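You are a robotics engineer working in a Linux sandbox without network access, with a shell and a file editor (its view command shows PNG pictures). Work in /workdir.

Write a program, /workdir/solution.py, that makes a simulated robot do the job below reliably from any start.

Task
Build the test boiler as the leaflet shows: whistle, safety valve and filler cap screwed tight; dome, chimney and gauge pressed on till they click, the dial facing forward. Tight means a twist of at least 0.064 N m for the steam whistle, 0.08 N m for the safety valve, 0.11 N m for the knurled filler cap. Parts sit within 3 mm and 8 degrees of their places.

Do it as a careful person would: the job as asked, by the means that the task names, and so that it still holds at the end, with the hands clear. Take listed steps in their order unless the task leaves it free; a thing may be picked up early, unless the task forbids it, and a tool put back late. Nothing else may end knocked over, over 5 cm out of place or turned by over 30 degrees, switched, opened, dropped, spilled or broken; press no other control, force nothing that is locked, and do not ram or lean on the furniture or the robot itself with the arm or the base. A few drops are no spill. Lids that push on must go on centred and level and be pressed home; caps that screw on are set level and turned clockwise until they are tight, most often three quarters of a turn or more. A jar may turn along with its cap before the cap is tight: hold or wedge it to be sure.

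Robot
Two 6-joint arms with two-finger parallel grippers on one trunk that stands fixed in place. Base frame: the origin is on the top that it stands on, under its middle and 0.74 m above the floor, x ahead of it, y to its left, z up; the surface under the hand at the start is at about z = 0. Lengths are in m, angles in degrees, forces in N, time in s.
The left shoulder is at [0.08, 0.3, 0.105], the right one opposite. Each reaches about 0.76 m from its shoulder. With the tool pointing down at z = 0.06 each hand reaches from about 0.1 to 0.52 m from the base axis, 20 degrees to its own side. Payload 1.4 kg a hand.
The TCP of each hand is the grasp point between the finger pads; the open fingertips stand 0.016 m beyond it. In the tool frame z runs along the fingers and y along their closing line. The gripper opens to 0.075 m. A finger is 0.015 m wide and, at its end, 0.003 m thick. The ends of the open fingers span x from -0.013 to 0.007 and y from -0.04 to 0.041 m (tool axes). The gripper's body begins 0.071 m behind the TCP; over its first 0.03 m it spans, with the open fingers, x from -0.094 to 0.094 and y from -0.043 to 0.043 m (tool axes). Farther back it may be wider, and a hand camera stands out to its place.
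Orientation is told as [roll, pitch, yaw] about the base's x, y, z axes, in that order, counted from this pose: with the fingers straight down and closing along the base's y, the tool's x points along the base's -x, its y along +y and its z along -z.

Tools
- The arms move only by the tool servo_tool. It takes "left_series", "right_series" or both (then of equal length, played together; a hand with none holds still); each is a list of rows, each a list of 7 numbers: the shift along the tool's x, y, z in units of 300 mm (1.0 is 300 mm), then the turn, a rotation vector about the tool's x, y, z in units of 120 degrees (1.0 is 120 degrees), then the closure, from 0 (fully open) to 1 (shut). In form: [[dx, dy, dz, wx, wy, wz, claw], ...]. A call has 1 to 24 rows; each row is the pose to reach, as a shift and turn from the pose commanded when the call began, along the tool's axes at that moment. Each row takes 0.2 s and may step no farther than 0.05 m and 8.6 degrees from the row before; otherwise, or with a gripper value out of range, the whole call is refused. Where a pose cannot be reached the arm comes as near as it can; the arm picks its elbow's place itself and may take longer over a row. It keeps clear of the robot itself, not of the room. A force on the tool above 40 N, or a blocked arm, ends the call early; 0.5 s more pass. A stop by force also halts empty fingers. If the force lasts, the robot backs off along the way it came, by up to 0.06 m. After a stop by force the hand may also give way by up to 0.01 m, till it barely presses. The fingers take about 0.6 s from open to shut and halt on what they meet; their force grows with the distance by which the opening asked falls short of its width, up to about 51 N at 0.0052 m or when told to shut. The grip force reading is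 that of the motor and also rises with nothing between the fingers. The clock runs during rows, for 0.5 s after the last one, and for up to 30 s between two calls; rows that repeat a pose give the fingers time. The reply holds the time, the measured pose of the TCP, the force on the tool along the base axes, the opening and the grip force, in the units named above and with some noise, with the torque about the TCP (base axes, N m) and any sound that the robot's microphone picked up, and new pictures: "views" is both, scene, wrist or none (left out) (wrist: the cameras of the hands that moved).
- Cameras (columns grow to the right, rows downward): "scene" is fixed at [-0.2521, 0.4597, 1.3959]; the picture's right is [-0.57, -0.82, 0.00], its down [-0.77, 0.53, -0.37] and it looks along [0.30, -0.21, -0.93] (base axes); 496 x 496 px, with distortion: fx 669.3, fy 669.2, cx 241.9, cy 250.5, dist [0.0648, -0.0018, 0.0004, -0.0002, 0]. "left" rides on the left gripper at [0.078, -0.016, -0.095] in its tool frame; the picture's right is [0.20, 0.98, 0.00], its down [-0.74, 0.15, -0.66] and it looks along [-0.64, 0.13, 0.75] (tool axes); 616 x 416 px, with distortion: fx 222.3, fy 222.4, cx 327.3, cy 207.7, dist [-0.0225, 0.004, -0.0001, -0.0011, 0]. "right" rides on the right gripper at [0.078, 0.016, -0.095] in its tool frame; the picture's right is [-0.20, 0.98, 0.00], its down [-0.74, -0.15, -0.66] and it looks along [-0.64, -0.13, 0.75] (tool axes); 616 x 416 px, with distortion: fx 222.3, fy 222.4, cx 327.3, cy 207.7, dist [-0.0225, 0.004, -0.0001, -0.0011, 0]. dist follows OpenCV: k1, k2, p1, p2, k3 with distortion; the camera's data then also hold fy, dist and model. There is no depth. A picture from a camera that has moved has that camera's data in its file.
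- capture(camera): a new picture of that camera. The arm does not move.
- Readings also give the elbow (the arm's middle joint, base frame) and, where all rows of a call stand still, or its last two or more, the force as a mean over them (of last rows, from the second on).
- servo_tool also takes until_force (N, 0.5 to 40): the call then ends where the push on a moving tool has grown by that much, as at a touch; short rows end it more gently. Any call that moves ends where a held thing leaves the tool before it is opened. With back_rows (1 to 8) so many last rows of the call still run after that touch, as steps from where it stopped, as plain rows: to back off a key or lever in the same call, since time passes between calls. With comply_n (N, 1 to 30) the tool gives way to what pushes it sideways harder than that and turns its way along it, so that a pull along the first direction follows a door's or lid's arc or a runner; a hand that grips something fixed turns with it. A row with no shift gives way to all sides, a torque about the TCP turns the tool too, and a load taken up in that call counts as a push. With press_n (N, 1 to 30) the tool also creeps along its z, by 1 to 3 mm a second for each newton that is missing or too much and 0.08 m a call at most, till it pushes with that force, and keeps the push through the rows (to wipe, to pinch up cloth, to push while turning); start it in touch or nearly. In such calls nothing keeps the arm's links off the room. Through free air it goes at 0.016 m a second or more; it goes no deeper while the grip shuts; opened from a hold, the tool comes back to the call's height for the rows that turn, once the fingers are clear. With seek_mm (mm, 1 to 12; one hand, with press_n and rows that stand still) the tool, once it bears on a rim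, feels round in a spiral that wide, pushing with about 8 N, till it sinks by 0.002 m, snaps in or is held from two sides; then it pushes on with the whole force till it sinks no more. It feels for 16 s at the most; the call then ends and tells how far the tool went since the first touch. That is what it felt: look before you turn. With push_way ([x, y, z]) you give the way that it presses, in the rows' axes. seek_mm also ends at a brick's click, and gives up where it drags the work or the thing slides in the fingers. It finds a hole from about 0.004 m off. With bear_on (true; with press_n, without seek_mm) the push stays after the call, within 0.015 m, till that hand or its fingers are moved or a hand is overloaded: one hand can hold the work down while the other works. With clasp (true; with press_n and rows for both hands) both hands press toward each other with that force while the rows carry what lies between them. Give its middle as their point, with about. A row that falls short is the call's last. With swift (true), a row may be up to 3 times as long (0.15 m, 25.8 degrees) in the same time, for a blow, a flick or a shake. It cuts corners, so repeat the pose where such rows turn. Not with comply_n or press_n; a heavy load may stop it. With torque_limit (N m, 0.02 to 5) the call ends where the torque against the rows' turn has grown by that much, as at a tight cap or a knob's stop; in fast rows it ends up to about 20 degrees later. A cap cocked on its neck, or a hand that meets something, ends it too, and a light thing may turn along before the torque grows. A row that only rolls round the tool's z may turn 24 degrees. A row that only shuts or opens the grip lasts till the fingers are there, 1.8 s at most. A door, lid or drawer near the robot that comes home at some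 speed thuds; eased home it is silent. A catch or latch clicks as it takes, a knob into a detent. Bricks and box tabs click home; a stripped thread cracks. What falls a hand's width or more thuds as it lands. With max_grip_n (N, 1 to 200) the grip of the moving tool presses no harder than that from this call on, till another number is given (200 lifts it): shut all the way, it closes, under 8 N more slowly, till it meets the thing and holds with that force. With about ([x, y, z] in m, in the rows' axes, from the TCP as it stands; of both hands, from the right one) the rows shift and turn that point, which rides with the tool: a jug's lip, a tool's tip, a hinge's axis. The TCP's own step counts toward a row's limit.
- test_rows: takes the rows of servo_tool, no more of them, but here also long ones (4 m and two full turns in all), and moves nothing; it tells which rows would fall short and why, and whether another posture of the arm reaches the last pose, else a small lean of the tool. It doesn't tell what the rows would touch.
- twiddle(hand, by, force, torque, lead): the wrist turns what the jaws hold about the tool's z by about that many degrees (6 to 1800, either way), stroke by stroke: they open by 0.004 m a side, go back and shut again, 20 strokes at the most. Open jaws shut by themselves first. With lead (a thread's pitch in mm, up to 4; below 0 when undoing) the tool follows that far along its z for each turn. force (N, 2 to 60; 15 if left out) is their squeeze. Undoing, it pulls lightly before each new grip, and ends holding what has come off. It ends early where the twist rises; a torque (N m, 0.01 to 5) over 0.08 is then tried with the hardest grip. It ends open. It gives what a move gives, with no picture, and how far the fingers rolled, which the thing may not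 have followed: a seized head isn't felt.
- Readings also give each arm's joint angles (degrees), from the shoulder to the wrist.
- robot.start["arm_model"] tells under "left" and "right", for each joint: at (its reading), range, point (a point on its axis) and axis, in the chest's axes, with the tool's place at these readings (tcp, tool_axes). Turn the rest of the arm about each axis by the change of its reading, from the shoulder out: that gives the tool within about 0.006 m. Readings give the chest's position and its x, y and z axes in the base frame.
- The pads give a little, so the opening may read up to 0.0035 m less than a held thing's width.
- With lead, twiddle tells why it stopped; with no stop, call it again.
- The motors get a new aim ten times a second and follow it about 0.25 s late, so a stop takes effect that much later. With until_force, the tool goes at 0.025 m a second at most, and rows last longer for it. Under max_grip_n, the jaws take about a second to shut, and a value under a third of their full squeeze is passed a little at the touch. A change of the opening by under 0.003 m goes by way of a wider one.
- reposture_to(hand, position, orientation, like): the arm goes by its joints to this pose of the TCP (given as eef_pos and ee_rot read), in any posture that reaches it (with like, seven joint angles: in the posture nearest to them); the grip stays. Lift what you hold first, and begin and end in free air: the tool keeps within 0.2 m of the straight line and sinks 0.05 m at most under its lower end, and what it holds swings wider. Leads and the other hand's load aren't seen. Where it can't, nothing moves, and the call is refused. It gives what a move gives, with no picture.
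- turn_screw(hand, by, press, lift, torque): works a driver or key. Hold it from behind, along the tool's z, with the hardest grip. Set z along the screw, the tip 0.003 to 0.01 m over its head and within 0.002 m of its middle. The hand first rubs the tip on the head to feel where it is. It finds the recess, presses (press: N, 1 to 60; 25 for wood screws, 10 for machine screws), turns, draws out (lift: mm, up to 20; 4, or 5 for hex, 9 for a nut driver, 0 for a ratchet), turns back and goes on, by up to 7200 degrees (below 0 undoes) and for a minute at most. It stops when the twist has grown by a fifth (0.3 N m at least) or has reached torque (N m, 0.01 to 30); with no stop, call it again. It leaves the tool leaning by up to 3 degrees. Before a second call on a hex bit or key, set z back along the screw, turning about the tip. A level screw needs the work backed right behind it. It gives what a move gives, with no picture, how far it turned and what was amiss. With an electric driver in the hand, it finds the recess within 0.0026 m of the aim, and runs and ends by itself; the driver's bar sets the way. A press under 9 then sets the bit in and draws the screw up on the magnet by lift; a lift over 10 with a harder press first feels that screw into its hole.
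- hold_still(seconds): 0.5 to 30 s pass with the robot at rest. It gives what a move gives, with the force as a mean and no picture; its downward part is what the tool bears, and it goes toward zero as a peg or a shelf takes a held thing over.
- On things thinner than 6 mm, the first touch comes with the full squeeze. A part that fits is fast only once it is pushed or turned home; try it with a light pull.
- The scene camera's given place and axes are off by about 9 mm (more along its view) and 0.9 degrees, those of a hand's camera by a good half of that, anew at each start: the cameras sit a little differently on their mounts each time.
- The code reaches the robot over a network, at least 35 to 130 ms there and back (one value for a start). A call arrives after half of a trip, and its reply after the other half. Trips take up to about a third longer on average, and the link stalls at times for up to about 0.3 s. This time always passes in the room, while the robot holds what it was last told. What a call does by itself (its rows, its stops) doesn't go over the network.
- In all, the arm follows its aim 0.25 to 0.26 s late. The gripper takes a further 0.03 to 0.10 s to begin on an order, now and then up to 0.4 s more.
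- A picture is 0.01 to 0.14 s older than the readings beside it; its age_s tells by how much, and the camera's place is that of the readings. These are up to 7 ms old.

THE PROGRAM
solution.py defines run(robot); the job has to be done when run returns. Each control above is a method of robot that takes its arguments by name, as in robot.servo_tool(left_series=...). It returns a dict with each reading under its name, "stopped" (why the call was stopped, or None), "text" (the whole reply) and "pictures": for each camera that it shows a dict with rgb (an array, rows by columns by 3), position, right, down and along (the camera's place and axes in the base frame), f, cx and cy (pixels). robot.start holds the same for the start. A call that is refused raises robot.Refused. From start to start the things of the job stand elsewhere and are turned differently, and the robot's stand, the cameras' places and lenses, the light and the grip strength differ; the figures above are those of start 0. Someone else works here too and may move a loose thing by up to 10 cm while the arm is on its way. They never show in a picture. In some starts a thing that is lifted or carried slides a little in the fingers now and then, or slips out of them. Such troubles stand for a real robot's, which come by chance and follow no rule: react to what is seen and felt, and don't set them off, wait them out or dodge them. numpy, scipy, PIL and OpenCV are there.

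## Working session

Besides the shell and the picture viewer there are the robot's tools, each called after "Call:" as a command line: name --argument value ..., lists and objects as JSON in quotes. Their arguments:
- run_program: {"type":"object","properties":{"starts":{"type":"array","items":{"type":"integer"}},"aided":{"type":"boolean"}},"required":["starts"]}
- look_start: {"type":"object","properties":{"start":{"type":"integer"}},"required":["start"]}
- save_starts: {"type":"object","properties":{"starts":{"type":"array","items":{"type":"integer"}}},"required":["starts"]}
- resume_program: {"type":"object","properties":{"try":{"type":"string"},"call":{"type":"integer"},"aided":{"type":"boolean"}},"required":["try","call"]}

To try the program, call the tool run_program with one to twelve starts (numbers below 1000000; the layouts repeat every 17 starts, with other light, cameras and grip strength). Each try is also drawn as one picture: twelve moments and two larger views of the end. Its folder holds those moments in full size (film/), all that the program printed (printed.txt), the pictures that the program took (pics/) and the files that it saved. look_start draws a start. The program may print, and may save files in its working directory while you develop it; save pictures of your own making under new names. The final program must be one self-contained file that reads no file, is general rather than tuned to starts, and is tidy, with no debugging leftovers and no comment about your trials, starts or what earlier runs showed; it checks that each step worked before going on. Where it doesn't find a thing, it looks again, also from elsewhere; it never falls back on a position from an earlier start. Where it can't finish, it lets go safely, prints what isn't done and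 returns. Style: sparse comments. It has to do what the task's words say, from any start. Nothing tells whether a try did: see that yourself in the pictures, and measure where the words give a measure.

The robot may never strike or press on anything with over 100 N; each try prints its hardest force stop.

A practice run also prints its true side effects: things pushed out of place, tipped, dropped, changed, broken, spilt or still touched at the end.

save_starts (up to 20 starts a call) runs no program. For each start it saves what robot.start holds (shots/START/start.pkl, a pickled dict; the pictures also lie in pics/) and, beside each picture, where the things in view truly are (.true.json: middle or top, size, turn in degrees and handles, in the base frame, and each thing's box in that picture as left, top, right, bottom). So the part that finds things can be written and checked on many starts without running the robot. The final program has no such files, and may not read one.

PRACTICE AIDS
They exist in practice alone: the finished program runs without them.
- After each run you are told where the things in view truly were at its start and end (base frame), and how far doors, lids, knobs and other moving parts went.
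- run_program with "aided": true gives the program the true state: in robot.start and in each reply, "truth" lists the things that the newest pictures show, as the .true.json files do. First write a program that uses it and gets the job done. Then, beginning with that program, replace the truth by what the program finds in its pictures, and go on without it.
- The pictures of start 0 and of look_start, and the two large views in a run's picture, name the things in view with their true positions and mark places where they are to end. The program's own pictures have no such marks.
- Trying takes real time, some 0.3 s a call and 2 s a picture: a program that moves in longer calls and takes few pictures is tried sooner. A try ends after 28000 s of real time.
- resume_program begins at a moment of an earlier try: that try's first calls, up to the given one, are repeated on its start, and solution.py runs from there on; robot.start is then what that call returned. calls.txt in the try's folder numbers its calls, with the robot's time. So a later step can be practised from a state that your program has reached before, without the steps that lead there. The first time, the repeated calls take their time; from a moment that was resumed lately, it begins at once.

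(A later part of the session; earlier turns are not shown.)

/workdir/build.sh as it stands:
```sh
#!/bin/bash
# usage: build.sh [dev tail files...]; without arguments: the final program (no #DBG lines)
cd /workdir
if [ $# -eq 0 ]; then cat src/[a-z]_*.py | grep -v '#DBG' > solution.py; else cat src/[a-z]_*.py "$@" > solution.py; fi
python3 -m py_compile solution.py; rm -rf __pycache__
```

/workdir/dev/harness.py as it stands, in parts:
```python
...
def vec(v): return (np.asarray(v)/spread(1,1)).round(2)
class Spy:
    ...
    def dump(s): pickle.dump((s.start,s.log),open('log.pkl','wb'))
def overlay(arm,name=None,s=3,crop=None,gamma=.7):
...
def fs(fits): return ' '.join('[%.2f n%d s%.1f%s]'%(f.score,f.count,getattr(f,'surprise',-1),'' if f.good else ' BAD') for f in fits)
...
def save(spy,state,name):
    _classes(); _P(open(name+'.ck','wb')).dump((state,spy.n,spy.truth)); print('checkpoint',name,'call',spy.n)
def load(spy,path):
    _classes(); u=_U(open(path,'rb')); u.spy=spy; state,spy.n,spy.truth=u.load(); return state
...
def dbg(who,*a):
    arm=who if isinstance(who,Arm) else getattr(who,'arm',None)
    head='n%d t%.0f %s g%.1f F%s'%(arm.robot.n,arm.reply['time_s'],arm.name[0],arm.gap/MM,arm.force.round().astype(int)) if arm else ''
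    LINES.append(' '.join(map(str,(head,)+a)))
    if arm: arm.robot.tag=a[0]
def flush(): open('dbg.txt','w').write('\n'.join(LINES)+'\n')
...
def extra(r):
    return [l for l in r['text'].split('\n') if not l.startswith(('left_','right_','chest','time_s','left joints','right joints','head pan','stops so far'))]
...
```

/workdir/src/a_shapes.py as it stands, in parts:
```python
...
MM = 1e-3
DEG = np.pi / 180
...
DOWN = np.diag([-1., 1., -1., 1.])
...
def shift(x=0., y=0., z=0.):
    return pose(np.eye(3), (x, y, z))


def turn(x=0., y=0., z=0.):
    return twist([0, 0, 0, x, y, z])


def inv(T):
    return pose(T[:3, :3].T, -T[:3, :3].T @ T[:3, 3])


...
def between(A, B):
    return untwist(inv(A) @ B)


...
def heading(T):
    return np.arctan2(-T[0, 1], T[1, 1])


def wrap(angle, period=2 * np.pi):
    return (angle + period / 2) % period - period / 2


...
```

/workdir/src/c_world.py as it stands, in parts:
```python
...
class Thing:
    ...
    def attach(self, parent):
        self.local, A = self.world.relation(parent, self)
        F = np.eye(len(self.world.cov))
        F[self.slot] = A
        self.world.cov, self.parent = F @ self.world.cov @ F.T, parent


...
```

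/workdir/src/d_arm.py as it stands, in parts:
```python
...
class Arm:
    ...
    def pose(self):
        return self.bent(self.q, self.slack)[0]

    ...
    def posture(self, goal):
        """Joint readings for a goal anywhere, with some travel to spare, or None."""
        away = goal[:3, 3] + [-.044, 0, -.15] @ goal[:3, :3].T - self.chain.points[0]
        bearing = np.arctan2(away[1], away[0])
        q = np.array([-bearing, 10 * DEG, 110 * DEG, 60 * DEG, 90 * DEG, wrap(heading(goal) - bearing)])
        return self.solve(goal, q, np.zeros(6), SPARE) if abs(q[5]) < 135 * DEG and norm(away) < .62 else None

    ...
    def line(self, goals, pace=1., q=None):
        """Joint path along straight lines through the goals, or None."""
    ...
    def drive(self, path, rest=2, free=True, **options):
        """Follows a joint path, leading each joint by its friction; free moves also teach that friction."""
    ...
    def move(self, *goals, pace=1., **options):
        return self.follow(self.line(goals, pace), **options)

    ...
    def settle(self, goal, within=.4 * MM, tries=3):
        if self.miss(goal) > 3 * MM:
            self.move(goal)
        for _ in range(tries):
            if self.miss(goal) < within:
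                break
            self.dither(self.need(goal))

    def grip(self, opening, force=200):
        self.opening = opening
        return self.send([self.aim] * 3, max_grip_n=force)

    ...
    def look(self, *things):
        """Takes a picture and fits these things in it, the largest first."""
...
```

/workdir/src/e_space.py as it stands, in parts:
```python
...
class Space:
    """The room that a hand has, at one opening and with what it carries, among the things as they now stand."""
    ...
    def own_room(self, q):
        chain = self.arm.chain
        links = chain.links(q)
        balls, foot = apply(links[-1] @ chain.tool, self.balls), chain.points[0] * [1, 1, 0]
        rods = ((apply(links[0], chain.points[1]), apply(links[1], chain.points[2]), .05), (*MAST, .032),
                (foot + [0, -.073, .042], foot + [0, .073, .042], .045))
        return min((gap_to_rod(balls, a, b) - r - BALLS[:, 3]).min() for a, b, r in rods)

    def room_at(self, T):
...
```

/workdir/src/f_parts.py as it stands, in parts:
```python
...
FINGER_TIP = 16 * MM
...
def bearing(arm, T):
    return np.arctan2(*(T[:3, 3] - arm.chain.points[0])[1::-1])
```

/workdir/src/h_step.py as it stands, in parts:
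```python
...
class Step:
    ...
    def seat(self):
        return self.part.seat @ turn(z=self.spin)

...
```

```bash
cd /workdir; cat src/e_space.py src/f_parts.py src/h_step.py src/i_job.py
```

```text
# ---------------------------------------------------------------- free space

PALM = skin([box('', (-94, 40), (-43, 43), (-71, -130)), box('', (40, 96), (-43, 43), (-78, -130))], 16)
# The left hand as balls (x, y, z, radius), for keeping clear of the robot itself.
BALLS = np.array([[85, -20, -142, 17], [-34, -5, -177, 33], [-53, 25, -59, 39], [-69, -40, -66, 25], [4, 41, -1, 3],
                  [3, -38, 3, 5], [-4, 52, -62, 14], [-8, -40, -57, 24]]) * MM
MAST = np.array([[.021, 0, 0], [-.072, 0, .3]])
SELF_MARGIN, WAY_MARGIN = 8 * MM, 16 * MM
SIDESTEPS = [twist(sign * step) for step in np.diag(spread((5, 2, 5), 3))[:5] for sign in (1, -1)]


def gap_to_rod(points, a, b):
    t = np.clip((points - a) @ (b - a) / ((b - a) @ (b - a)), 0, 1)
    return norm(points - a - t[:, None] * (b - a))


class Space:
    """The room that a hand has, at one opening and with what it carries, among the things as they now stand."""

    def __init__(self, arm, gap, load=None, without=(), extra=()):
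        self.arm = arm
        self.cloud = np.vstack([skin(finger_solids(gap / MM), 7), PALM])
        if load:
            self.cloud = np.vstack([self.cloud, apply(load.local, load.hull.points[::4])])
        things = [(t.hull, t.pose) for t in arm.world.things.values() if t is not load and t not in without]
        self.blocks = [(hull, inv(T)) for hull, T in things + list(extra)]
        self.balls = BALLS[:, :3] * [1, 1 if arm.name == 'left' else -1, 1]
        self.checked = {}

    def own_room(self, q):
        chain = self.arm.chain
        links = chain.links(q)
        balls, foot = apply(links[-1] @ chain.tool, self.balls), chain.points[0] * [1, 1, 0]
        rods = ((apply(links[0], chain.points[1]), apply(links[1], chain.points[2]), .05), (*MAST, .032),
                (foot + [0, -.073, .042], foot + [0, .073, .042], .045))
        return min((gap_to_rod(balls, a, b) - r - BALLS[:, 3]).min() for a, b, r in rods)

    def room_at(self, T):
        cloud = apply(T, self.cloud)
        room = min(cloud[:, 2].min(), .04)
        for hull, back in self.blocks:
            points = apply(back, cloud)
            near = ((points > hull.bounds[0] - room) & (points < hull.bounds[1] + room)).all(1)
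            if near.any():
                room = min(room, hull.distance(points[near]).min())
        return room

    def room(self, q):
        if q is None or self.own_room(q) < SELF_MARGIN:
            return -1.
        return self.room_at(self.arm.bent(q, np.zeros(6))[0])

    def leg(self, a, b):
        step = between(self.arm.chain.forward(a)[0], self.arm.chain.forward(b)[0])
        count = int(max(norm(step[:3]) / .025, norm(step[3:]) / (6 * DEG), abs(b - a).max() / (6 * DEG))) + 1
        return [a + (b - a) * k / count for k in range(1, count + 1)]

    def passable(self, path, ends):
        """Near its ends a way may be as tight as they are; farther off it must keep the full margin."""
        for q in path:
            T = self.arm.bent(q, np.zeros(6))[0]
            far = [norm(T[:3, 3] - at) for at, _, _ in ends]
            if self.own_room(q) < min(SELF_MARGIN, *(own + .05 * d - MM for d, (_, _, own) in zip(far, ends))):
                return False
            if self.room_at(T) < min(WAY_MARGIN, *(room + .15 * d - MM for d, (_, room, _) in zip(far, ends))):
                return False
        return True

    def end(self, q):
        T = self.arm.bent(q, np.zeros(6))[0]
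        return T[:3, 3], self.room_at(T), self.own_room(q)

    def exit(self, start, q, wanted=20 * MM):
        """Tool poses that lead from a tight place out to free room, straight up as far as that will do."""
        least, own = min(self.room_at(start), 4 * MM) - MM, min(self.own_room(q), SELF_MARGIN) - MM
        spare = min(SPARE, abs(q[:, None] - self.arm.chain.limits).min() - .3 * DEG)
        queue, seen, best, best_room = [(0., 0, [start], q)], set(), [start], -np.inf
        while queue and len(seen) < 600 and best_room < wanted:
            _, _, path, q = heapq.heappop(queue)
            T = path[-1]
            key = tuple((between(start, T) / spread((3, 1.5, 3), 2)).round())
            if key in seen:
                continue
            seen.add(key)
            room = self.room_at(T)
            q = self.arm.solve(T, q, np.zeros(6), spare) if room > least else None
            if q is None or self.own_room(q) < own:
                continue
            if room > best_room + .5 * MM:
                best, best_room = path, room
            for k, U in enumerate([above(T, 5 * MM)] + [T @ step for step in SIDESTEPS]):
                aside = norm((U - start)[:2, 3]) + .06 * norm(between(start, U)[3:])
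                heapq.heappush(queue, (.3 * aside - U[2, 3] - 2 * room, 20 * len(seen) + k, path + [U], q))
        return best

    def route(self, goal):
        """A clear joint path from where the arm is, straight or by way of raised postures; or None."""
        arm, start = self.arm, self.arm.q
        ends, known = [self.end(start), self.end(goal)], {}

        def clear(a, b):
            key = a.tobytes() + b.tobytes()
            if key not in known:
                known[key] = self.passable([a + (b - a) * t for t in fractions(2 * len(self.leg(a, b)))], ends)
            return known[key]

        def raised(t):
            middle = start + (goal - start) * t
            return [np.r_[middle[0], q[1:5], middle[5]] for q in arm.cruising]

        ways = [[]] + [[v] for t in (0, .25, .5, .75, 1) for v in raised(t)]
        ways += [[v, w] for v in raised(0) for w in raised(1)]
        ways.sort(key=lambda way: norm(np.diff([start, *way, goal], axis=0) * [1, 1, 1, .6, .6, .3]).sum())
        for way in ways:
            legs = list(zip([start, *way], [*way, goal]))
            if all(clear(a, b) for a, b in legs):
                path = [q for a, b in legs for q in self.leg(a, b) + [b]][:-1]
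                if arm.allows(path):
                    return path
        return None


def fractions(count):
    """Even steps from 0 to 1, in an order that meets an obstacle early."""
    return sorted(np.arange(1, count + 1) / count, key=lambda t: (t * count * .618034) % 1)


# ---------------------------------------------------------------- the parts and how to hold them

FINGER_TIP = 16 * MM
ALL_ROUND = range(0, 360, 15)
ANY = np.inf


def above(T, height):
    return shift(z=height) @ T


def level(T):
    return shift(*T[:3, 3]) @ turn(z=heading(T))


class Side:
    """A way to close the jaws on a part: their yaw, its width there, and whether they set it upright and turn it."""

    def __init__(self, yaw, width, rights=True, turns=True):
        self.yaw, self.width = yaw * DEG, width * MM
        self.play = spread((ANY, .3, ANY), (.4 if rights else ANY, ANY, .4 if turns else ANY))


class Part:
    """Where a part belongs, how deep it engages, and the ways to hold it."""

    def __init__(self, name, base, seat, depth, hold, sides, spins, leans=(0, 10, -10, 20, -20, 30), banks=(0,),
                 bite=7, force=200, weight=0., torque=None, clicks=False):
        self.name, self.base, self.seat, self.depth = name, base, shift(*np.array(seat) * MM), depth * MM
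        self.spins, self.force, self.weight, self.torque, self.clicks = spins, force, weight, torque, clicks
        self.round = len(spins) > 2
        self.tilts = sorted(((lean, bank) for lean in leans for bank in banks), key=norm)
        self.hold, self.bite, self.sides = hold, bite * MM, sides

    def contact(self, side, bank):
        return shift(z=self.hold * MM) @ turn(x=bank * DEG) @ turn(z=side.yaw) @ DOWN


def both(yaw, width, **more):
    return [Side(yaw, width, **more), Side(yaw + 180, width, **more)]


def fitting(name, hold, width, **more):
    sides = [Side(yaw, width, turns=False) for yaw in ALL_ROUND]
    return Part(name, 'barrel', (STUDS[name][0], 0, BUSH_Z), STUD_Z - BUSH_Z, hold, sides, ALL_ROUND, **more)


PARTS = [
    Part('burner', 'firebox', (WORKS_X, 0, PLATE_Z), 4.6, 14.5, both(90, 54) + both(0, 30), (0, 180), force=25),
    Part('barrel', 'firebox', (WORKS_X, 0, CRADLE_Z), 6.8, 37.2, both(0, 56, rights=False), (0,), (0, 10, -10, 20, -20),
         (0, 10, -10, 18, -18), bite=11, weight=6.),
    fitting('whistle', 20, 12, leans=(0,), torque=.064),
    fitting('valve', 18, 14.4, leans=(0,), torque=.08),
    fitting('cap', 15, 21.4, leans=(0,), torque=.11),
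    fitting('dome', 13, 29.6, clicks=True),
    fitting('chimney', 22, 21.6, clicks=True),
    Part('gauge', 'firebox', (*POST_AT, COLLAR_Z), 8, 26, both(0, 12) + both(90, 31, rights=False), (0,), clicks=True)]


class Plan:
    def __init__(self, arm, side, contact, grasp, spin):
        self.arm, self.side, self.contact, self.grasp, self.spin = arm, side, contact, grasp, spin


def ease(space, goals, enough):
    """From 0 to 1, how freely the hand stands at all of the goals; below 0 if it cannot."""
    worst = 1.
    for goal in goals:
        q = space.arm.posture(goal)
        if q is None:
            return -1.
        limits = space.arm.chain.limits
        worst = min(worst, (space.own_room(q) - SELF_MARGIN) / .02, (space.room_at(goal) - 1.5 * MM) / enough,
                    min(q[5] - limits[5, 0], limits[5, 1] - q[5]) / (25 * DEG))
        if worst < 0:
            break
    return worst


def opening_for(width):
    return min(width + 18 * MM, FULL_GAP)


def choose(arms, part, thing, seat):
    """The easiest way to take the thing and set it on the seat with one grasp, or None."""
    best, best_value, spaces = None, 0., {}

    def space(arm, gap, *without):
        key = arm.name, gap
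        if key not in spaces:
            spaces[key] = Space(arm, gap, without=[thing])
        return spaces[key]

    for lean, bank in part.tilts:
        worth = 1 / (1 + np.hypot(lean, bank) / 25)
        for arm in arms:
            setting = {}
            for side in part.sides:
                contact, width = part.contact(side, bank), side.width
                grasp = contact @ turn(y=lean * DEG) @ shift(z=part.bite - FINGER_TIP)
                if worth <= best_value:
                    return best
                at = level(thing.pose) @ grasp
                taking = ease(space(arm, opening_for(width)), [at, above(at, 15 * MM)], 8 * MM)
                if taking * worth <= best_value:
                    continue
                for spin in part.spins:
                    goal = seat @ turn(z=spin * DEG) @ grasp
                    key = round(heading(goal) / DEG) % 360 if part.round else (spin, side)
                    if key not in setting:
                        turns = (-25, 25) if part.torque else (0,)
                        goals = [above(goal, part.depth + 4 * MM)] + [goal @ turn(z=t * DEG) for t in turns]
                        setting[key] = ease(space(arm, width + 9 * MM), goals, 2 * MM if part.name == 'burner' else 6 * MM)
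                    straight = 1 - .1 * abs(wrap(heading(goal) - bearing(arm, goal))) - .03 * abs(wrap(heading(at) - bearing(arm, at)))
                    value = min(taking, setting[key]) * worth * straight
                    if value > best_value:
                        best, best_value = Plan(arm, side, contact, grasp, spin * DEG), value
    return best


def bearing(arm, T):
    return np.arctan2(*(T[:3, 3] - arm.chain.points[0])[1::-1])


# ---------------------------------------------------------------- one part, from its tray to its place

class Step:
    def __init__(self, job, part, plan):
        self.job, self.world, self.part = job, job.world, part
        self.thing, self.base = job.things[part.name], job.things[part.base]
        self.arm, self.grasp, self.contact, self.spin = plan.arm, plan.grasp, plan.contact, plan.spin
        self.side, self.width = plan.side, plan.side.width

    def seat(self):
        return self.part.seat @ turn(z=self.spin)

    def target(self, height):
        """The tool's pose that puts the held thing this high over its seat."""
        return above(self.base.pose @ self.seat(), height) @ inv(self.thing.local)

    def offset(self):
        return between(self.base.pose @ self.seat(), self.thing.pose)

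    def look(self):
        fits = self.arm.look(self.base, self.thing)
        dbg(self, 'look', fs(fits), 'off', vec(self.offset()), 'hand', vec(untwist(self.thing.local @ self.grasp)) if self.arm.load else '')  #DBG
        return fits

    def fetch(self):
        arm, thing = self.arm, self.thing
        arm.grip(opening_for(self.width))
        goal = level(thing.pose) @ self.grasp
        way = [inv(level(thing.pose)) @ T for T in Space(arm, arm.gap).exit(goal, arm.posture(goal))][::-1]
        self.job.travel(arm, level(thing.pose) @ way[0])
        for stretch in (way[:-4], way[-4:-2], way[-2:]):
            fits = arm.look(thing)
            dbg(self, 'approach', fs(fits), vec(between(arm.pose, level(thing.pose) @ self.grasp)))  #DBG
            if stretch:
                arm.move(*(level(thing.pose) @ T for T in stretch))
        arm.settle(level(thing.pose) @ self.grasp, .8 * MM)
        fits = arm.look(thing)
        dbg(self, 'at', fs(fits), vec(between(arm.pose, level(thing.pose) @ self.grasp)))  #DBG
        arm.grip(0, self.part.force)
        thing.attach(arm)
        arm.load = thing
        thing.loosen(np.where(self.side.play < ANY, spread(3, 2.5), spread(.3, .5)), self.contact)
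        self.world.assume(arm, thing, inv(self.grasp) @ self.contact, self.side.play, self.contact)
        fits = arm.look(thing)
        dbg(self, 'held', fs(fits), vec(untwist(thing.local @ self.grasp)))  #DBG
        arm.lift = self.part.weight
        self.job.leave(arm)

    def bring(self):
        arm = self.arm
        if self.part.name == 'barrel':
            self.peek()
        goal = self.target(self.part.depth + 6 * MM)
        way = Space(arm, arm.gap, self.thing).exit(goal, arm.need(goal, arm.posture(self.target(0))))[::-1]
        self.job.travel(arm, way[0])
        self.look()
        arm.move(*way[1:-2], self.target(self.part.depth + 6 * MM))
        self.look()

    def peek(self):
        """Looks at the base from beside, since the held thing hides it from above."""
        space = Space(self.arm, self.arm.gap, self.thing)
        for aside, height in ((65, 15), (50, 25), (-50, 25), (40, 15)):
            goal = shift(*self.base.pose[:3, 1] * aside * MM) @ self.target(self.part.depth + height * MM)
            if space.room(self.arm.posture(goal)) > 12 * MM:
                self.job.travel(self.arm, goal)
                self.look()
                return

    def align(self):
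        height = self.part.depth + 3 * MM
        for _ in range(4):
            self.arm.settle(self.target(height), .3 * MM)
            self.look()
            if norm(self.offset()[:2]) < .4 * MM:
                break

    def lower(self, height):
        self.arm.move(self.target(height), pace=.06, free=False)
        dbg(self, 'lowered', vec(self.offset()))  #DBG
        self.look()

    def release(self):
        arm, thing = self.arm, self.thing
        if arm.lift:
            arm.lift = 0.
            arm.drive([arm.q], free=False)
        thing.attach(self.base)
        thing.loosen(spread(.5, .7))
        thing.ground = 'wood'
        arm.load = None
        arm.grip(min(self.width + 9 * MM, FULL_GAP))
        self.job.leave(arm)
        self.look()


# ---------------------------------------------------------------- the job

class Job:
    def __init__(self, robot):
        self.robot, self.world = robot, World()
        self.things, self.working = self.world.things, None
        self.arms = [Arm(robot, self.world, name) for name in ('left', 'right')]
        for arm in self.arms:
            arm.calibrate()

    def leave(self, arm):
        """Draws the hand out to free room."""
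        for _ in range(4):
            way = Space(arm, arm.gap, arm.load).exit(arm.pose, arm.q)[1:]
            if not way or arm.move(*way, free=False):
                return
        raise Trouble(f'the {arm.name} hand cannot get clear')

    def travel(self, arm, goal):
        q = arm.posture(goal)
        for _ in range(3):
            if arm.follow(None if q is None else Space(arm, arm.gap, arm.load).route(q)):
                dbg(arm, 'travelled', vec(between(arm.pose, goal)))  #DBG
                return
            self.leave(arm)
        raise Trouble(f'the {arm.name} arm is held up on its way')

    def park(self, arm):
        out = 50 * DEG * (1 if arm.name == 'left' else -1)
        self.travel(arm, shift(*arm.chain.points[0, :2]) @ turn(z=out) @ shift(.2, 0, .15) @ DOWN)

    def plan(self, part):
        plan = choose(self.arms, part, self.things[part.name], self.things[part.base].pose @ part.seat)
        if plan is None:
            raise Trouble(f'no arm can take the {part.name} to its place')
        if self.working not in (None, plan.arm):
            self.park(self.working)
        self.working = plan.arm
        return Step(self, part, plan)
```

```bash
cd /workdir; cat dev/harness.py dev/x6.py dev/x8.py dev/dry.py dev/play.py dev/shorts.py dev/ed.py dev/mont.py; ls runs runs/021_start0
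```

```text
# ---- dev harness
import pickle, time, sys
np.set_printoptions(suppress=True,linewidth=200,precision=2)
NAMES={'ceramic burner':'burner','copper boiler barrel':'barrel','steam whistle':'whistle','safety valve':'valve','knurled filler cap':'cap','brass steam dome':'dome','black chimney':'chimney','pressure gauge':'gauge','boiler firebox':'firebox','boiler leaflet':'leaflet'}
def vec(v): return (np.asarray(v)/spread(1,1)).round(2)
class Spy:
    def __init__(s,robot):
        s.robot=robot; s.start=robot.start; s.Refused=robot.Refused; s.n=0; s.log=[]; s.truth={}; s.note(robot.start); s.tag=''
    def note(s,r):
        for t in r.get('truth') or []:
            s.truth[NAMES.get(t['name'],t['name'])]=t
    def __getattr__(s,k):
        if k.startswith('__'): raise AttributeError(k)
        f=getattr(s.robot,k)
        def call(**kw):
            r=f(**kw); s.n+=1; s.note(r); s.log.append((k,kw,r,s.tag)); return r
        return call
    def true(s,name):
        t=s.truth[name]; return shift(*t['centre'][:2],t['foot_top_z'][0])@turn(z=t['yaw']*DEG)
    def dump(s): pickle.dump((s.start,s.log),open('log.pkl','wb'))
def overlay(arm,name=None,s=3,crop=None,gamma=.7):
    pic=arm.picture; view=inv(arm.camera.pose); items=[(t.shape,view@t.pose) for t in arm.world.things.values()]+[(arm.fingers(),inv(arm.camera.local))]
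    im=cv2.resize((255*(pic.rgb[...,::-1]/255.)**gamma).astype(np.uint8),None,fx=s,fy=s,interpolation=cv2.INTER_CUBIC)
    for k,(m,T) in enumerate(items):
        o=Outline(pic,m,T,items[:k]+items[k+1:])
        for p in ((o.pixels[::2]+.5)*s-.5).round().astype(int): im[p[1]:p[1]+1+(s>3),p[0]:p[0]+1+(s>3)]=(0,255,0)
    if crop: im=im[crop[2]*s:crop[3]*s,crop[0]*s:crop[1]*s]
    if name: cv2.imwrite(name+'.png',im)
    return im
def fs(fits): return ' '.join('[%.2f n%d s%.1f%s]'%(f.score,f.count,getattr(f,'surprise',-1),'' if f.good else ' BAD') for f in fits)
class _P(pickle.Pickler):
    def persistent_id(s,o): return 'spy' if isinstance(o,Spy) else None
class _U(pickle.Unpickler):
    def persistent_load(s,k): return s.spy
def _classes():
    import types
    m=sys.modules.setdefault('solmod',types.ModuleType('solmod'))
    for k,v in list(globals().items()):
        if isinstance(v,type) and v.__module__ in (globals().get('__name__'),'builtins','solmod') and k in ('Shape','Picture','Outline','Fit','Thing','World','Chain','Arm','Job','Trouble','Part','Planner','Scout','Step','Side','Plan','Space'):
            v.__module__='solmod'; setattr(m,k,v)
def save(spy,state,name):
    _classes(); _P(open(name+'.ck','wb')).dump((state,spy.n,spy.truth)); print('checkpoint',name,'call',spy.n)
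def load(spy,path):
    _classes(); u=_U(open(path,'rb')); u.spy=spy; state,spy.n,spy.truth=u.load(); return state
LINES=[]
def dbg(who,*a):
    arm=who if isinstance(who,Arm) else getattr(who,'arm',None)
    head='n%d t%.0f %s g%.1f F%s'%(arm.robot.n,arm.reply['time_s'],arm.name[0],arm.gap/MM,arm.force.round().astype(int)) if arm else ''
    LINES.append(' '.join(map(str,(head,)+a)))
    if arm: arm.robot.tag=a[0]
def flush(): open('dbg.txt','w').write('\n'.join(LINES)+'\n')
def truly(rb,*ns): dbg(None,'TRUE',*['%s %s yaw %s tilt %s z %s |'%(n,rb.truth[n]['centre'],rb.truth[n]['yaw'],rb.truth[n]['tilt'],rb.truth[n]['foot_top_z']) for n in ns])
def aided_job(robot):
    rb=Spy(robot); job=Job(rb); w=job.world
    for n in SOLIDS:
        if n in rb.truth: w.things[n]=Thing(w,n,rb.true(n),spread((3,3,.2),(.05,.05,2)),ground='table' if n in('firebox','leaflet') else 'tray')
    return rb,job
def extra(r):
    return [l for l in r['text'].split('\n') if not l.startswith(('left_','right_','chest','time_s','left joints','right joints','head pan','stops so far'))]
VIEWS=[]
_spot=World.spot
def _spy_spot(self,picture,camera,thing,extras=(),**kw):
    fit=_spot(self,picture,camera,thing,extras,**kw); view=inv(camera.pose)
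    VIEWS.append(dict(pic=picture,name=thing.name,T=fit.T,Tf=view@thing.pose,cam=camera.pose,ground=thing.ground,score=fit.score,n=camera.parent.robot.n if camera.parent else 0,held=isinstance(thing.parent,Arm),
        others=[(t.shape,view@t.pose) for t in self.things.values() if t is not thing]+list(extras)))
    return fit
World.spot=_spy_spot
def run(robot):
    rb,job=aided_job(robot)
    try:
        for part in PARTS[:3]:
            s=job.plan(part); dbg(s,'plan',part.name,vec(untwist(s.grasp)),s.spin/DEG)
            s.fetch(); truly(rb,part.name); s.bring(); s.align(); overlay(s.arm,part.name+'_hover',2); save(rb,(job,s),part.name+'_hover')
            if part.torque: break
            s.lower(-1*MM); truly(rb,part.name,'firebox'); s.release(); truly(rb,part.name,'firebox'); overlay(s.arm,part.name+'_done',2)
            save(rb,(job,s),part.name+'_done')
    finally: rb.dump(); flush()
def run(robot):
    rb=Spy(robot); job,s=load(rb,'/workdir/runs/020_start0/whistle_hover.ck'); a=s.arm
    try:
        truly(rb,'whistle','barrel'); overlay(a,'o0',3,(220,420,80,280))
        for h in (5,3,1,-1):
            s.lower(h*MM); truly(rb,'whistle'); dbg(s,extra(a.reply))
        overlay(a,'o1',3,(220,420,80,280)); save(rb,(job,s),'on')
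        for k in range(4):
            r=rb.twiddle(hand=a.name,by=180,torque=.08,lead=1.); a.read(r); dbg(s,'tw',extra(r),a.q/DEG,r[a.name+'_moment']); s.arm.look(s.base); truly(rb,'whistle','barrel','firebox')
        overlay(a,'o2',3,(220,420,80,280))
    finally: rb.dump(); flush()
# ideal robot stub: checks an experiment for reach and python errors (no real pictures)
import sys,pickle,copy,os,json,numpy as np
exec(open('/workdir/solution.py').read())
class Rb:
    Refused=Exception
    def __init__(s):
        d='/workdir/shots/%s/'%sys.argv[1]; s.start=pickle.load(open(d+'start.pkl','rb')); s.start['truth']=json.load(open(d+'pics/000_scene.true.json'))['things']; s.r=copy.deepcopy(s.start); s.k={h:Chain(s.start,h) for h in('left','right')}
        s.aim={h:np.array(s.r[h+'_joint angles'])[s.k[h].real]*DEG for h in s.k}; s.q=copy.deepcopy(s.aim)
    def servo_tool(s,**kw):
        for h,k in s.k.items():
            if h+'_series' in kw:
                T=k.forward(s.aim[h])[0]
                for row in kw[h+'_series']:
                    q=k.inverse(T@twist(np.array(row[:6])*spread(300,120)),s.aim[h]); assert q is not None; s.aim[h]=q; s.q[h]=np.clip(s.q[h],q-DRAG*1.1,q+DRAG*1.1)
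                T=k.forward(s.q[h])[0]; r=s.r; r[h+'_eef_pos']=T[:3,3].round(4); r[h+'_ee_rot']=Rotation.from_matrix((T@DOWN)[:3,:3]).as_euler('xyz',degrees=True).round(1)
                q=np.zeros(7); q[k.real]=(s.q[h]/DEG).round(1); r[h+'_joint angles']=q; r[h+'_finger_gap']=.075*(1-row[6])
        return dict(s.r)
    def capture(s,camera):
        p=dict(s.start['pictures'][camera]); p['rgb']=p['rgb']*0; return dict(s.r,pictures={camera:p})
    def test_rows(s,**kw): return dict(text='ok')
    def twiddle(s,**kw): return dict(s.r)
    def hold_still(s,**kw): return dict(s.r)
os.chdir('/tmp'); run(Rb()); print('dry ok')
# replays a run's logged replies through a program (the run's own tail with the current src); usage: play(run, tail)
import os,pickle,glob
exec(open('/workdir/dev/sfit.py').read())
class Playback:
    Refused=Exception
    def __init__(s,run): s.start,s.log=pickle.load(open(f'/workdir/runs/{run}/log.pkl','rb')); s.k=0
    def __getattr__(s,name):
        def call(**kw):
            if name=='test_rows': return dict(text='ok')
            k=s.k
            if name=='capture':
                while k<len(s.log) and s.log[k][0]!='capture': k+=1
                if k>=len(s.log): raise EOFError
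                r=[e[2] for e in s.log[:k] if 'left_ee_rot' in e[2]]
                if r and k>s.k:
                    for a in ARMS: a.read(r[-1])
                s.k=k+1; return s.log[k][2]
            while k<len(s.log) and s.log[k][0]=='test_rows': k+=1
            if k>=len(s.log): raise EOFError
            if s.log[k][0]=='capture': return [e[2] for e in s.log[:k] if 'left_ee_rot' in e[2]][-1]
            s.k=k+1; return s.log[k][2]
        return call
ARMS=[]
_read=Arm.read
def _r(s,reply):
    if s not in ARMS: ARMS.append(s)
    _read(s,reply)
Arm.read=_r
def play(r):
    src=open(f'/workdir/runs/{r}/solution.py').read(); exec(src[src.rindex('World.spot=_spy_spot')+20:] if 'World.spot=_spy_spot' in src else src[src.rindex('def run(robot)'):],globals()); cwd=os.getcwd(); os.chdir('/tmp'); ARMS.clear(); VIEWS.clear(); LINES.clear()
    try: run(Playback(r))
    except (EOFError,Trouble) as e: print('ended',repr(e))
    os.chdir(cwd); return list(VIEWS)
import pickle,sys,re
st,log=pickle.load(open(f'/workdir/runs/{sys.argv[1]}/log.pkl','rb'))
for i,(k,kw,r,t) in enumerate(log):
    if k in('capture','test_rows'): continue
    ex=[l for l in r['text'].split('\n') if not l.startswith(('left_','right_','chest','time_s','left joints','right joints','head pan','stops so far'))]
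    if ex:
        h=kw.get('hand') or ('left' if 'left_series' in kw else 'right'); print(i+1,k,t,len(kw.get(h+'_series',[])),r[h+'_joint angles'],' '.join(ex)[:400])
def sub(f,a,b):
    f='/workdir/'+f; s=open(f).read(); assert s.count(a)==1,(f,a,s.count(a)); open(f,'w').write(s.replace(a,b))
def cut(f,a,b,new):
    f='/workdir/'+f; s=open(f).read(); assert s.count(a)==1,(f,a,s.count(a)); i=s.index(a); j=s.index(b,i+1) if b else len(s); open(f,'w').write(s[:i]+new+s[j:])
import cv2,numpy as np
def mont(ims,cols,out,scale=1,labels=None):
    ims=[cv2.resize(i,None,fx=scale,fy=scale,interpolation=cv2.INTER_CUBIC if scale>1 else cv2.INTER_AREA) if scale!=1 else i.copy() for i in ims]
    H=max(i.shape[0] for i in ims); W=max(i.shape[1] for i in ims); rows=-(-len(ims)//cols)
    M=np.zeros((H*rows,W*cols,3),np.uint8)
    for k,i in enumerate(ims):
        y,x=k//cols*H,k%cols*W; M[y:y+i.shape[0],x:x+i.shape[1]]=i
        cv2.putText(M,str(labels[k] if labels else k),(x+3,y+14),0,.5,(255,255,0),1)
    cv2.imwrite(out,M)
def zoom(rgb,x0,x1,y0,y1,s=3,gamma=1.,grid=20):
    im=(255*(rgb[y0:y1,x0:x1,::-1]/255.)**gamma).astype(np.uint8)
    im=cv2.resize(im,None,fx=s,fy=s,interpolation=cv2.INTER_CUBIC)
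    if grid:
      for x in range(-(-x0//grid)*grid,x1,grid):
        cv2.putText(im,str(x),(int((x-x0+.5)*s)-10,im.shape[0]-3),0,.35,(0,255,255))
        for y in range(-(-y0//grid)*grid,y1,grid): cv2.circle(im,(int((x-x0+.5)*s),int((y-y0+.5)*s)),1,(0,255,0),-1)
      for y in range(-(-y0//grid)*grid,y1,grid): cv2.putText(im,str(y),(0,int((y-y0+.5)*s)+4),0,.35,(0,255,255))
    return im
runs:
002_start5
004_start0
005_start0
006_start0
007_start0
008_start0
009_start0
010_start0
011_start0
012_start0
013_start0
013_start5
014_start5
015_start5
016_start0
017_start0
018_start17
019_start0
020_start0
020_start5
021_start0

runs/021_start0:
calls.txt
dbg.txt
film
film.png
log.pkl
o0.png
o1.png
o2.png
on.ck
pics
printed.txt
solution.py
```

```bash
cd /workdir; cat runs/021_start0/dbg.txt | cut -c1-420; cat runs/021_start0/calls.txt | tail -20 | cut -c1-200; cat runs/021_start0/printed.txt | tail -40 | cut -c1-300
```

```text
 TRUE whistle [0.185, 0.249, 0.135] yaw -58.0 tilt 1 z [0.115, 0.155] | barrel [0.185, 0.205, 0.074] yaw -90.0 tilt 0 z [0.036, 0.112] |
n99 t203 l g10.6 F[ 2 -2  3] lowered [-0.78 -0.34  6.32  0.12 -0.24 -0.01]
n100 t203 l g10.6 F[ 2 -2  3] look [0.32 n1373 s2.5] [0.33 n164 s0.2] off [-1.24 -0.57  6.64  0.13 -0.18 -0.01] hand [ 0.57  0.36 -1.58  0.09  0.05  0.64]
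 TRUE whistle [0.183, 0.249, 0.131] yaw -58.0 tilt 1 z [0.111, 0.15] |
n100 t203 l g10.6 F[ 2 -2  3] []
n101 t205 l g10.6 F[0 1 7] lowered [-0.75 -1.12  6.16  0.01 -0.23  0.01]
n102 t205 l g10.6 F[0 1 7] look [0.33 n1372 s1.5] [0.34 n164 s0.2] off [-0.86 -0.98  6.28  0.04 -0.24 -0.05] hand [ 0.6   0.37 -1.63  0.1   0.02  0.7 ]
 TRUE whistle [0.183, 0.249, 0.13] yaw -58.0 tilt 1 z [0.111, 0.15] |
n102 t205 l g10.6 F[0 1 7] []
n103 t207 l g10.6 F[ 0 -1 10] lowered [-2.1  -0.14  6.16  0.24 -0.09  0.2 ]
n104 t207 l g10.6 F[ 0 -1 10] look [0.33 n1375 s4.9] [0.33 n164 s0.2] off [-1.93 -0.46  6.64  0.26 -0.15  0.12] hand [ 0.62  0.37 -1.66  0.1  -0.02  0.75]
 TRUE whistle [0.183, 0.249, 0.13] yaw -58.0 tilt 1 z [0.111, 0.15] |
n104 t207 l g10.6 F[ 0 -1 10] []
n105 t210 l g10.6 F[ 0 -1  8] lowered [ 0.01  0.05  2.66  0.2  -0.32 -0.2 ]
n106 t210 l g10.6 F[ 0 -1  8] look [0.32 n1386 s2.0] [0.32 n164 s0.2] off [-0.12  0.15  2.95  0.27 -0.31 -0.21] hand [ 0.63  0.37 -1.67  0.09 -0.04  0.79]
 TRUE whistle [0.185, 0.249, 0.127] yaw -58.0 tilt 0 z [0.107, 0.146] |
n106 t210 l g10.6 F[ 0 -1  8] []
n107 t269 l g75.2 F[ 0 -1  0] tw ['fingers rolled: 132.0', 'strokes: 5', 'stopped: the twist at the wrist rose to the torque asked for'] [ 17.39 -22.36 119.52  81.88  87.95  12.7 ] [0.0, 0.01, -0.02]
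 TRUE whistle [0.185, 0.25, 0.126] yaw 158.0 tilt 0 z [0.107, 0.146] | barrel [0.185, 0.206, 0.074] yaw -90.0 tilt 0 z [0.036, 0.112] | firebox [0.185, 0.195, 0.03] yaw -90.0 tilt 0 z [0.0, 0.06] |
n109 t311 l g19.3 F[ 0  0 -1] tw ['fingers rolled: 180.0', 'strokes: 6'] [ 16.57 -21.29 118.53  81.69  87.34  10.07] [0.0, 0.01, -0.01]
 TRUE whistle [0.185, 0.249, 0.126] yaw -14.0 tilt 0 z [0.106, 0.145] | barrel [0.185, 0.205, 0.074] yaw -90.0 tilt 0 z [0.036, 0.112] | firebox [0.185, 0.195, 0.03] yaw -90.0 tilt 0 z [0.0, 0.06] |
n111 t333 l g0.0 F[0 1 1] tw ['fingers rolled: 110.0', 'strokes: 2', 'stopped: the grip shut on nothing'] [  3.88 -27.18 121.22  85.71  92.58  68.49] [-0.02, 0.06, -0.06]
 TRUE whistle [0.185, 0.249, 0.125] yaw -142.0 tilt 0 z [0.106, 0.145] | barrel [0.185, 0.205, 0.074] yaw -90.0 tilt 0 z [0.036, 0.112] | firebox [0.185, 0.195, 0.03] yaw -90.0 tilt 0 z [0.0, 0.06] |
n113 t336 l g0.0 F[1 1 2] tw ['fingers rolled: 0.0', 'strokes: 0', 'stopped: the jaws are shut, and hold nothing'] [  3.88 -27.21 121.25  85.7   92.58  68.49] [-0.02, 0.05, 0.0]
 TRUE whistle [0.185, 0.249, 0.125] yaw -142.0 tilt 0 z [0.106, 0.145] | barrel [0.185, 0.205, 0.074] yaw -90.0 tilt 0 z [0.036, 0.112] | firebox [0.185, 0.195, 0.03] yaw -90.0 tilt 0 z [0.0, 0.06] |
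95 190.3 s servo_tool
96 195.6 s servo_tool
97 200.8 s servo_tool
98 200.8 s capture
99 203.0 s servo_tool
100 203.1 s capture
101 205.0 s servo_tool
102 205.1 s capture
103 207.3 s servo_tool
104 207.4 s capture
105 209.7 s servo_tool
106 209.8 s capture
107 268.7 s twiddle
108 268.8 s capture
109 311.2 s twiddle
110 311.2 s capture
111 333.1 s twiddle
112 333.2 s capture
113 335.6 s twiddle
114 335.6 s capture
checkpoint on call 106
```

View /workdir/runs/021_start0/o1.png

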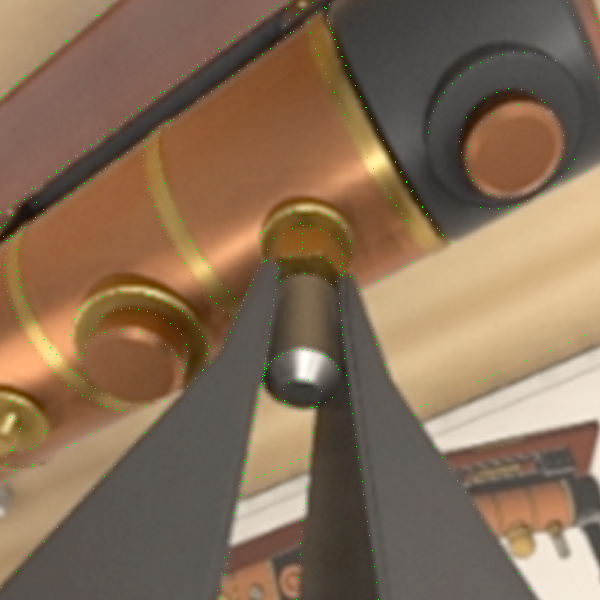

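```bash
cd /workdir; cat > dev/x9.py <<'EOF'
def run(robot):
    rb=Spy(robot); job,s=load(rb,'/workdir/runs/021_start0/on.ck'); a=s.arm
    def T_at(ang,h,local): return s.base.pose@s.part.seat@shift(z=h)@turn(z=ang)@local
    def st(tag): dbg(s,tag,'M',a.reply[a.name+'_moment'],'lag',((a.aim-a.q)/DEG).round(2),'q5 %.1f'%(a.q[5]/DEG),'gf',a.reply[a.name+'_grip_force'],extra(a.reply))
    def tr():
        t=rb.truth['whistle']; dbg(None,'TRUE',t['centre'],t['yaw'],t['tilt'],t['foot_top_z'],rb.truth['barrel']['centre'],rb.truth['barrel']['yaw'],rb.truth['firebox']['centre'],rb.truth['firebox']['yaw'])
    try:
        g0=shift(z=20*MM)@DOWN@shift(z=7*MM-FINGER_TIP)
        sp=Space(a,.022,without=[s.thing])
        ok=[]
        for d in range(-180,181,10):
            T=T_at(d*DEG,2*MM,g0); q=a.posture(T)
            if q is not None: ok.append((d,round(sp.own_room(q)/MM),round(sp.room_at(T)/MM),round(q[5]/DEG)))
        dbg(None,ok)
        now=heading(inv(s.base.pose)@a.pose); dbg(None,'now',now/DEG)
        mid=wrap(bearing(a,s.base.pose@s.part.seat)-heading(s.base.pose))
        hi,lo=mid+60*DEG,mid-60*DEG
        h=2.8*MM; total=0
        for k in range(12):
            rel=inv(s.base.pose@s.part.seat)@a.pose
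            now=mid+wrap(heading(rel)-mid)
            axis=s.base.pose@s.part.seat
            n=int((now-lo)/(20*DEG))+1
            done=True
            P=a.pose
            for i in range(n):
                t0,t1=(lo-now)*i/n,(lo-now)*(i+1)/n
                goal=axis@shift(z=t1/(2*np.pi)*1.2*MM)@turn(z=t1)@inv(axis)@P
                done=a.drive(a.line([goal]),free=False,torque_limit=.15); st('turn %d %d'%(k,i))
                if not done: break
            a.look(s.base); tr()
            if not done: break
            a.grip(.021); a.load=None; s.thing.attach(s.base)
            h=max(0,h+(lo-now)/(2*np.pi)*1.2*MM)
            a.move(*[T_at(x,h,g0) for x in np.linspace(lo,hi,8)[1:]]); f=a.look(s.base); dbg(s,'back',fs(f),vec(between(a.pose,T_at(hi,h,g0))))
            a.settle(T_at(hi,h,g0),1.2*MM)
            a.grip(0); st('shut'); dbg(s,'shut',vec(between(a.pose,T_at(hi,h,g0))))
            save(rb,(job,s),'s%d'%k)
        overlay(a,'o2',3,(220,420,80,280)); save(rb,(job,s),'tight')
    finally: rb.dump(); flush()
EOF
./build.sh dev/harness.py dev/x9.py
```

```text
(no output)
```

Call:
resume_program --try "021_start0" --call 106 --aided true

```text
start 0: the program ran to its end; ended at 516 s after 155 calls; force stops 0; side effects: boiler whistle is still touched; picture: runs/022_start0/film.png
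truly, at the start (base frame, m): ceramic burner middle [0.133, 0.445, 0.012], turned -90.0 degrees; copper boiler barrel middle [0.207, 0.495, 0.042], turned -90.0 degrees; steam whistle middle [0.141, -0.021, 0.024], turned -95.0 degrees; safety valve middle [0.136, -0.087, 0.02], turned -95.0 degrees; knurled filler cap middle [0.131, -0.153, 0.014], turned -95.0 degrees; brass steam dome middle [0.217, -0.027, 0.018], turned -95.0 degrees; black chimney middle [0.211, -0.093, 0.04], turned -95.0 degrees; pressure gauge middle [0.206, -0.159, 0.027], turned -95.0 degrees; boiler leaflet middle [0.427, 0.205, 0.133], turned -90.0 degrees; boiler firebox middle [0.185, 0.195, 0.03], turned -90.0 degrees; shallow cream tray middle [0.175, 0.495, 0.007], turned -90.0 degrees; shallow white tray middle [0.174, -0.09, 0.007], turned -95.0 degrees; yellow duster middle [0.562, 0.524, 0.019], its own corners [[0.654, 0.587, 0.015], [0.647, 0.48, 0.003], [0.454, 0.465, 0.005], [0.603, 0.625, 0.015]], 30% lying open; blue sock middle [0.4, 0.669, 0.003], its own corners (two of the hem, then the upper outer ends) [[0.219, 0.713, 0.006], [0.394, 0.585, 0.002], [0.594, 0.684, 0.003], [0.557, 0.75, 0.006]], the middle of its top edge [0.372, 0.681, 0.002], 100% lying open
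truly, at the end (base frame, m): copper boiler barrel middle [0.185, 0.206, 0.074], turned -90.0 degrees; steam whistle middle [0.185, 0.25, 0.123], turned 36.0 degrees; safety valve middle [0.136, -0.087, 0.02], turned -95.0 degrees; knurled filler cap middle [0.131, -0.153, 0.014], turned -95.0 degrees; brass steam dome middle [0.217, -0.027, 0.018], turned -95.0 degrees; black chimney middle [0.211, -0.093, 0.04], turned -95.0 degrees; pressure gauge middle [0.206, -0.159, 0.027], turned -95.0 degrees; boiler firebox middle [0.185, 0.195, 0.03], turned -90.0 degrees; boiler leaflet middle [0.427, 0.205, 0.133], turned -90.0 degrees; shallow cream tray middle [0.175, 0.495, 0.007], turned -90.0 degrees; shallow white tray middle [0.174, -0.09, 0.007], turned -95.0 degrees
checkpoint s0 call 115
checkpoint s1 call 129
checkpoint s2 call 143
checkpoint s3 call 156
checkpoint s4 call 170
checkpoint s5 call 183
checkpoint s6 call 196
checkpoint s7 call 208
checkpoint s8 call 221
checkpoint s9 call 234
checkpoint s10 call 247
checkpoint s11 call 261
checkpoint tight call 261
```

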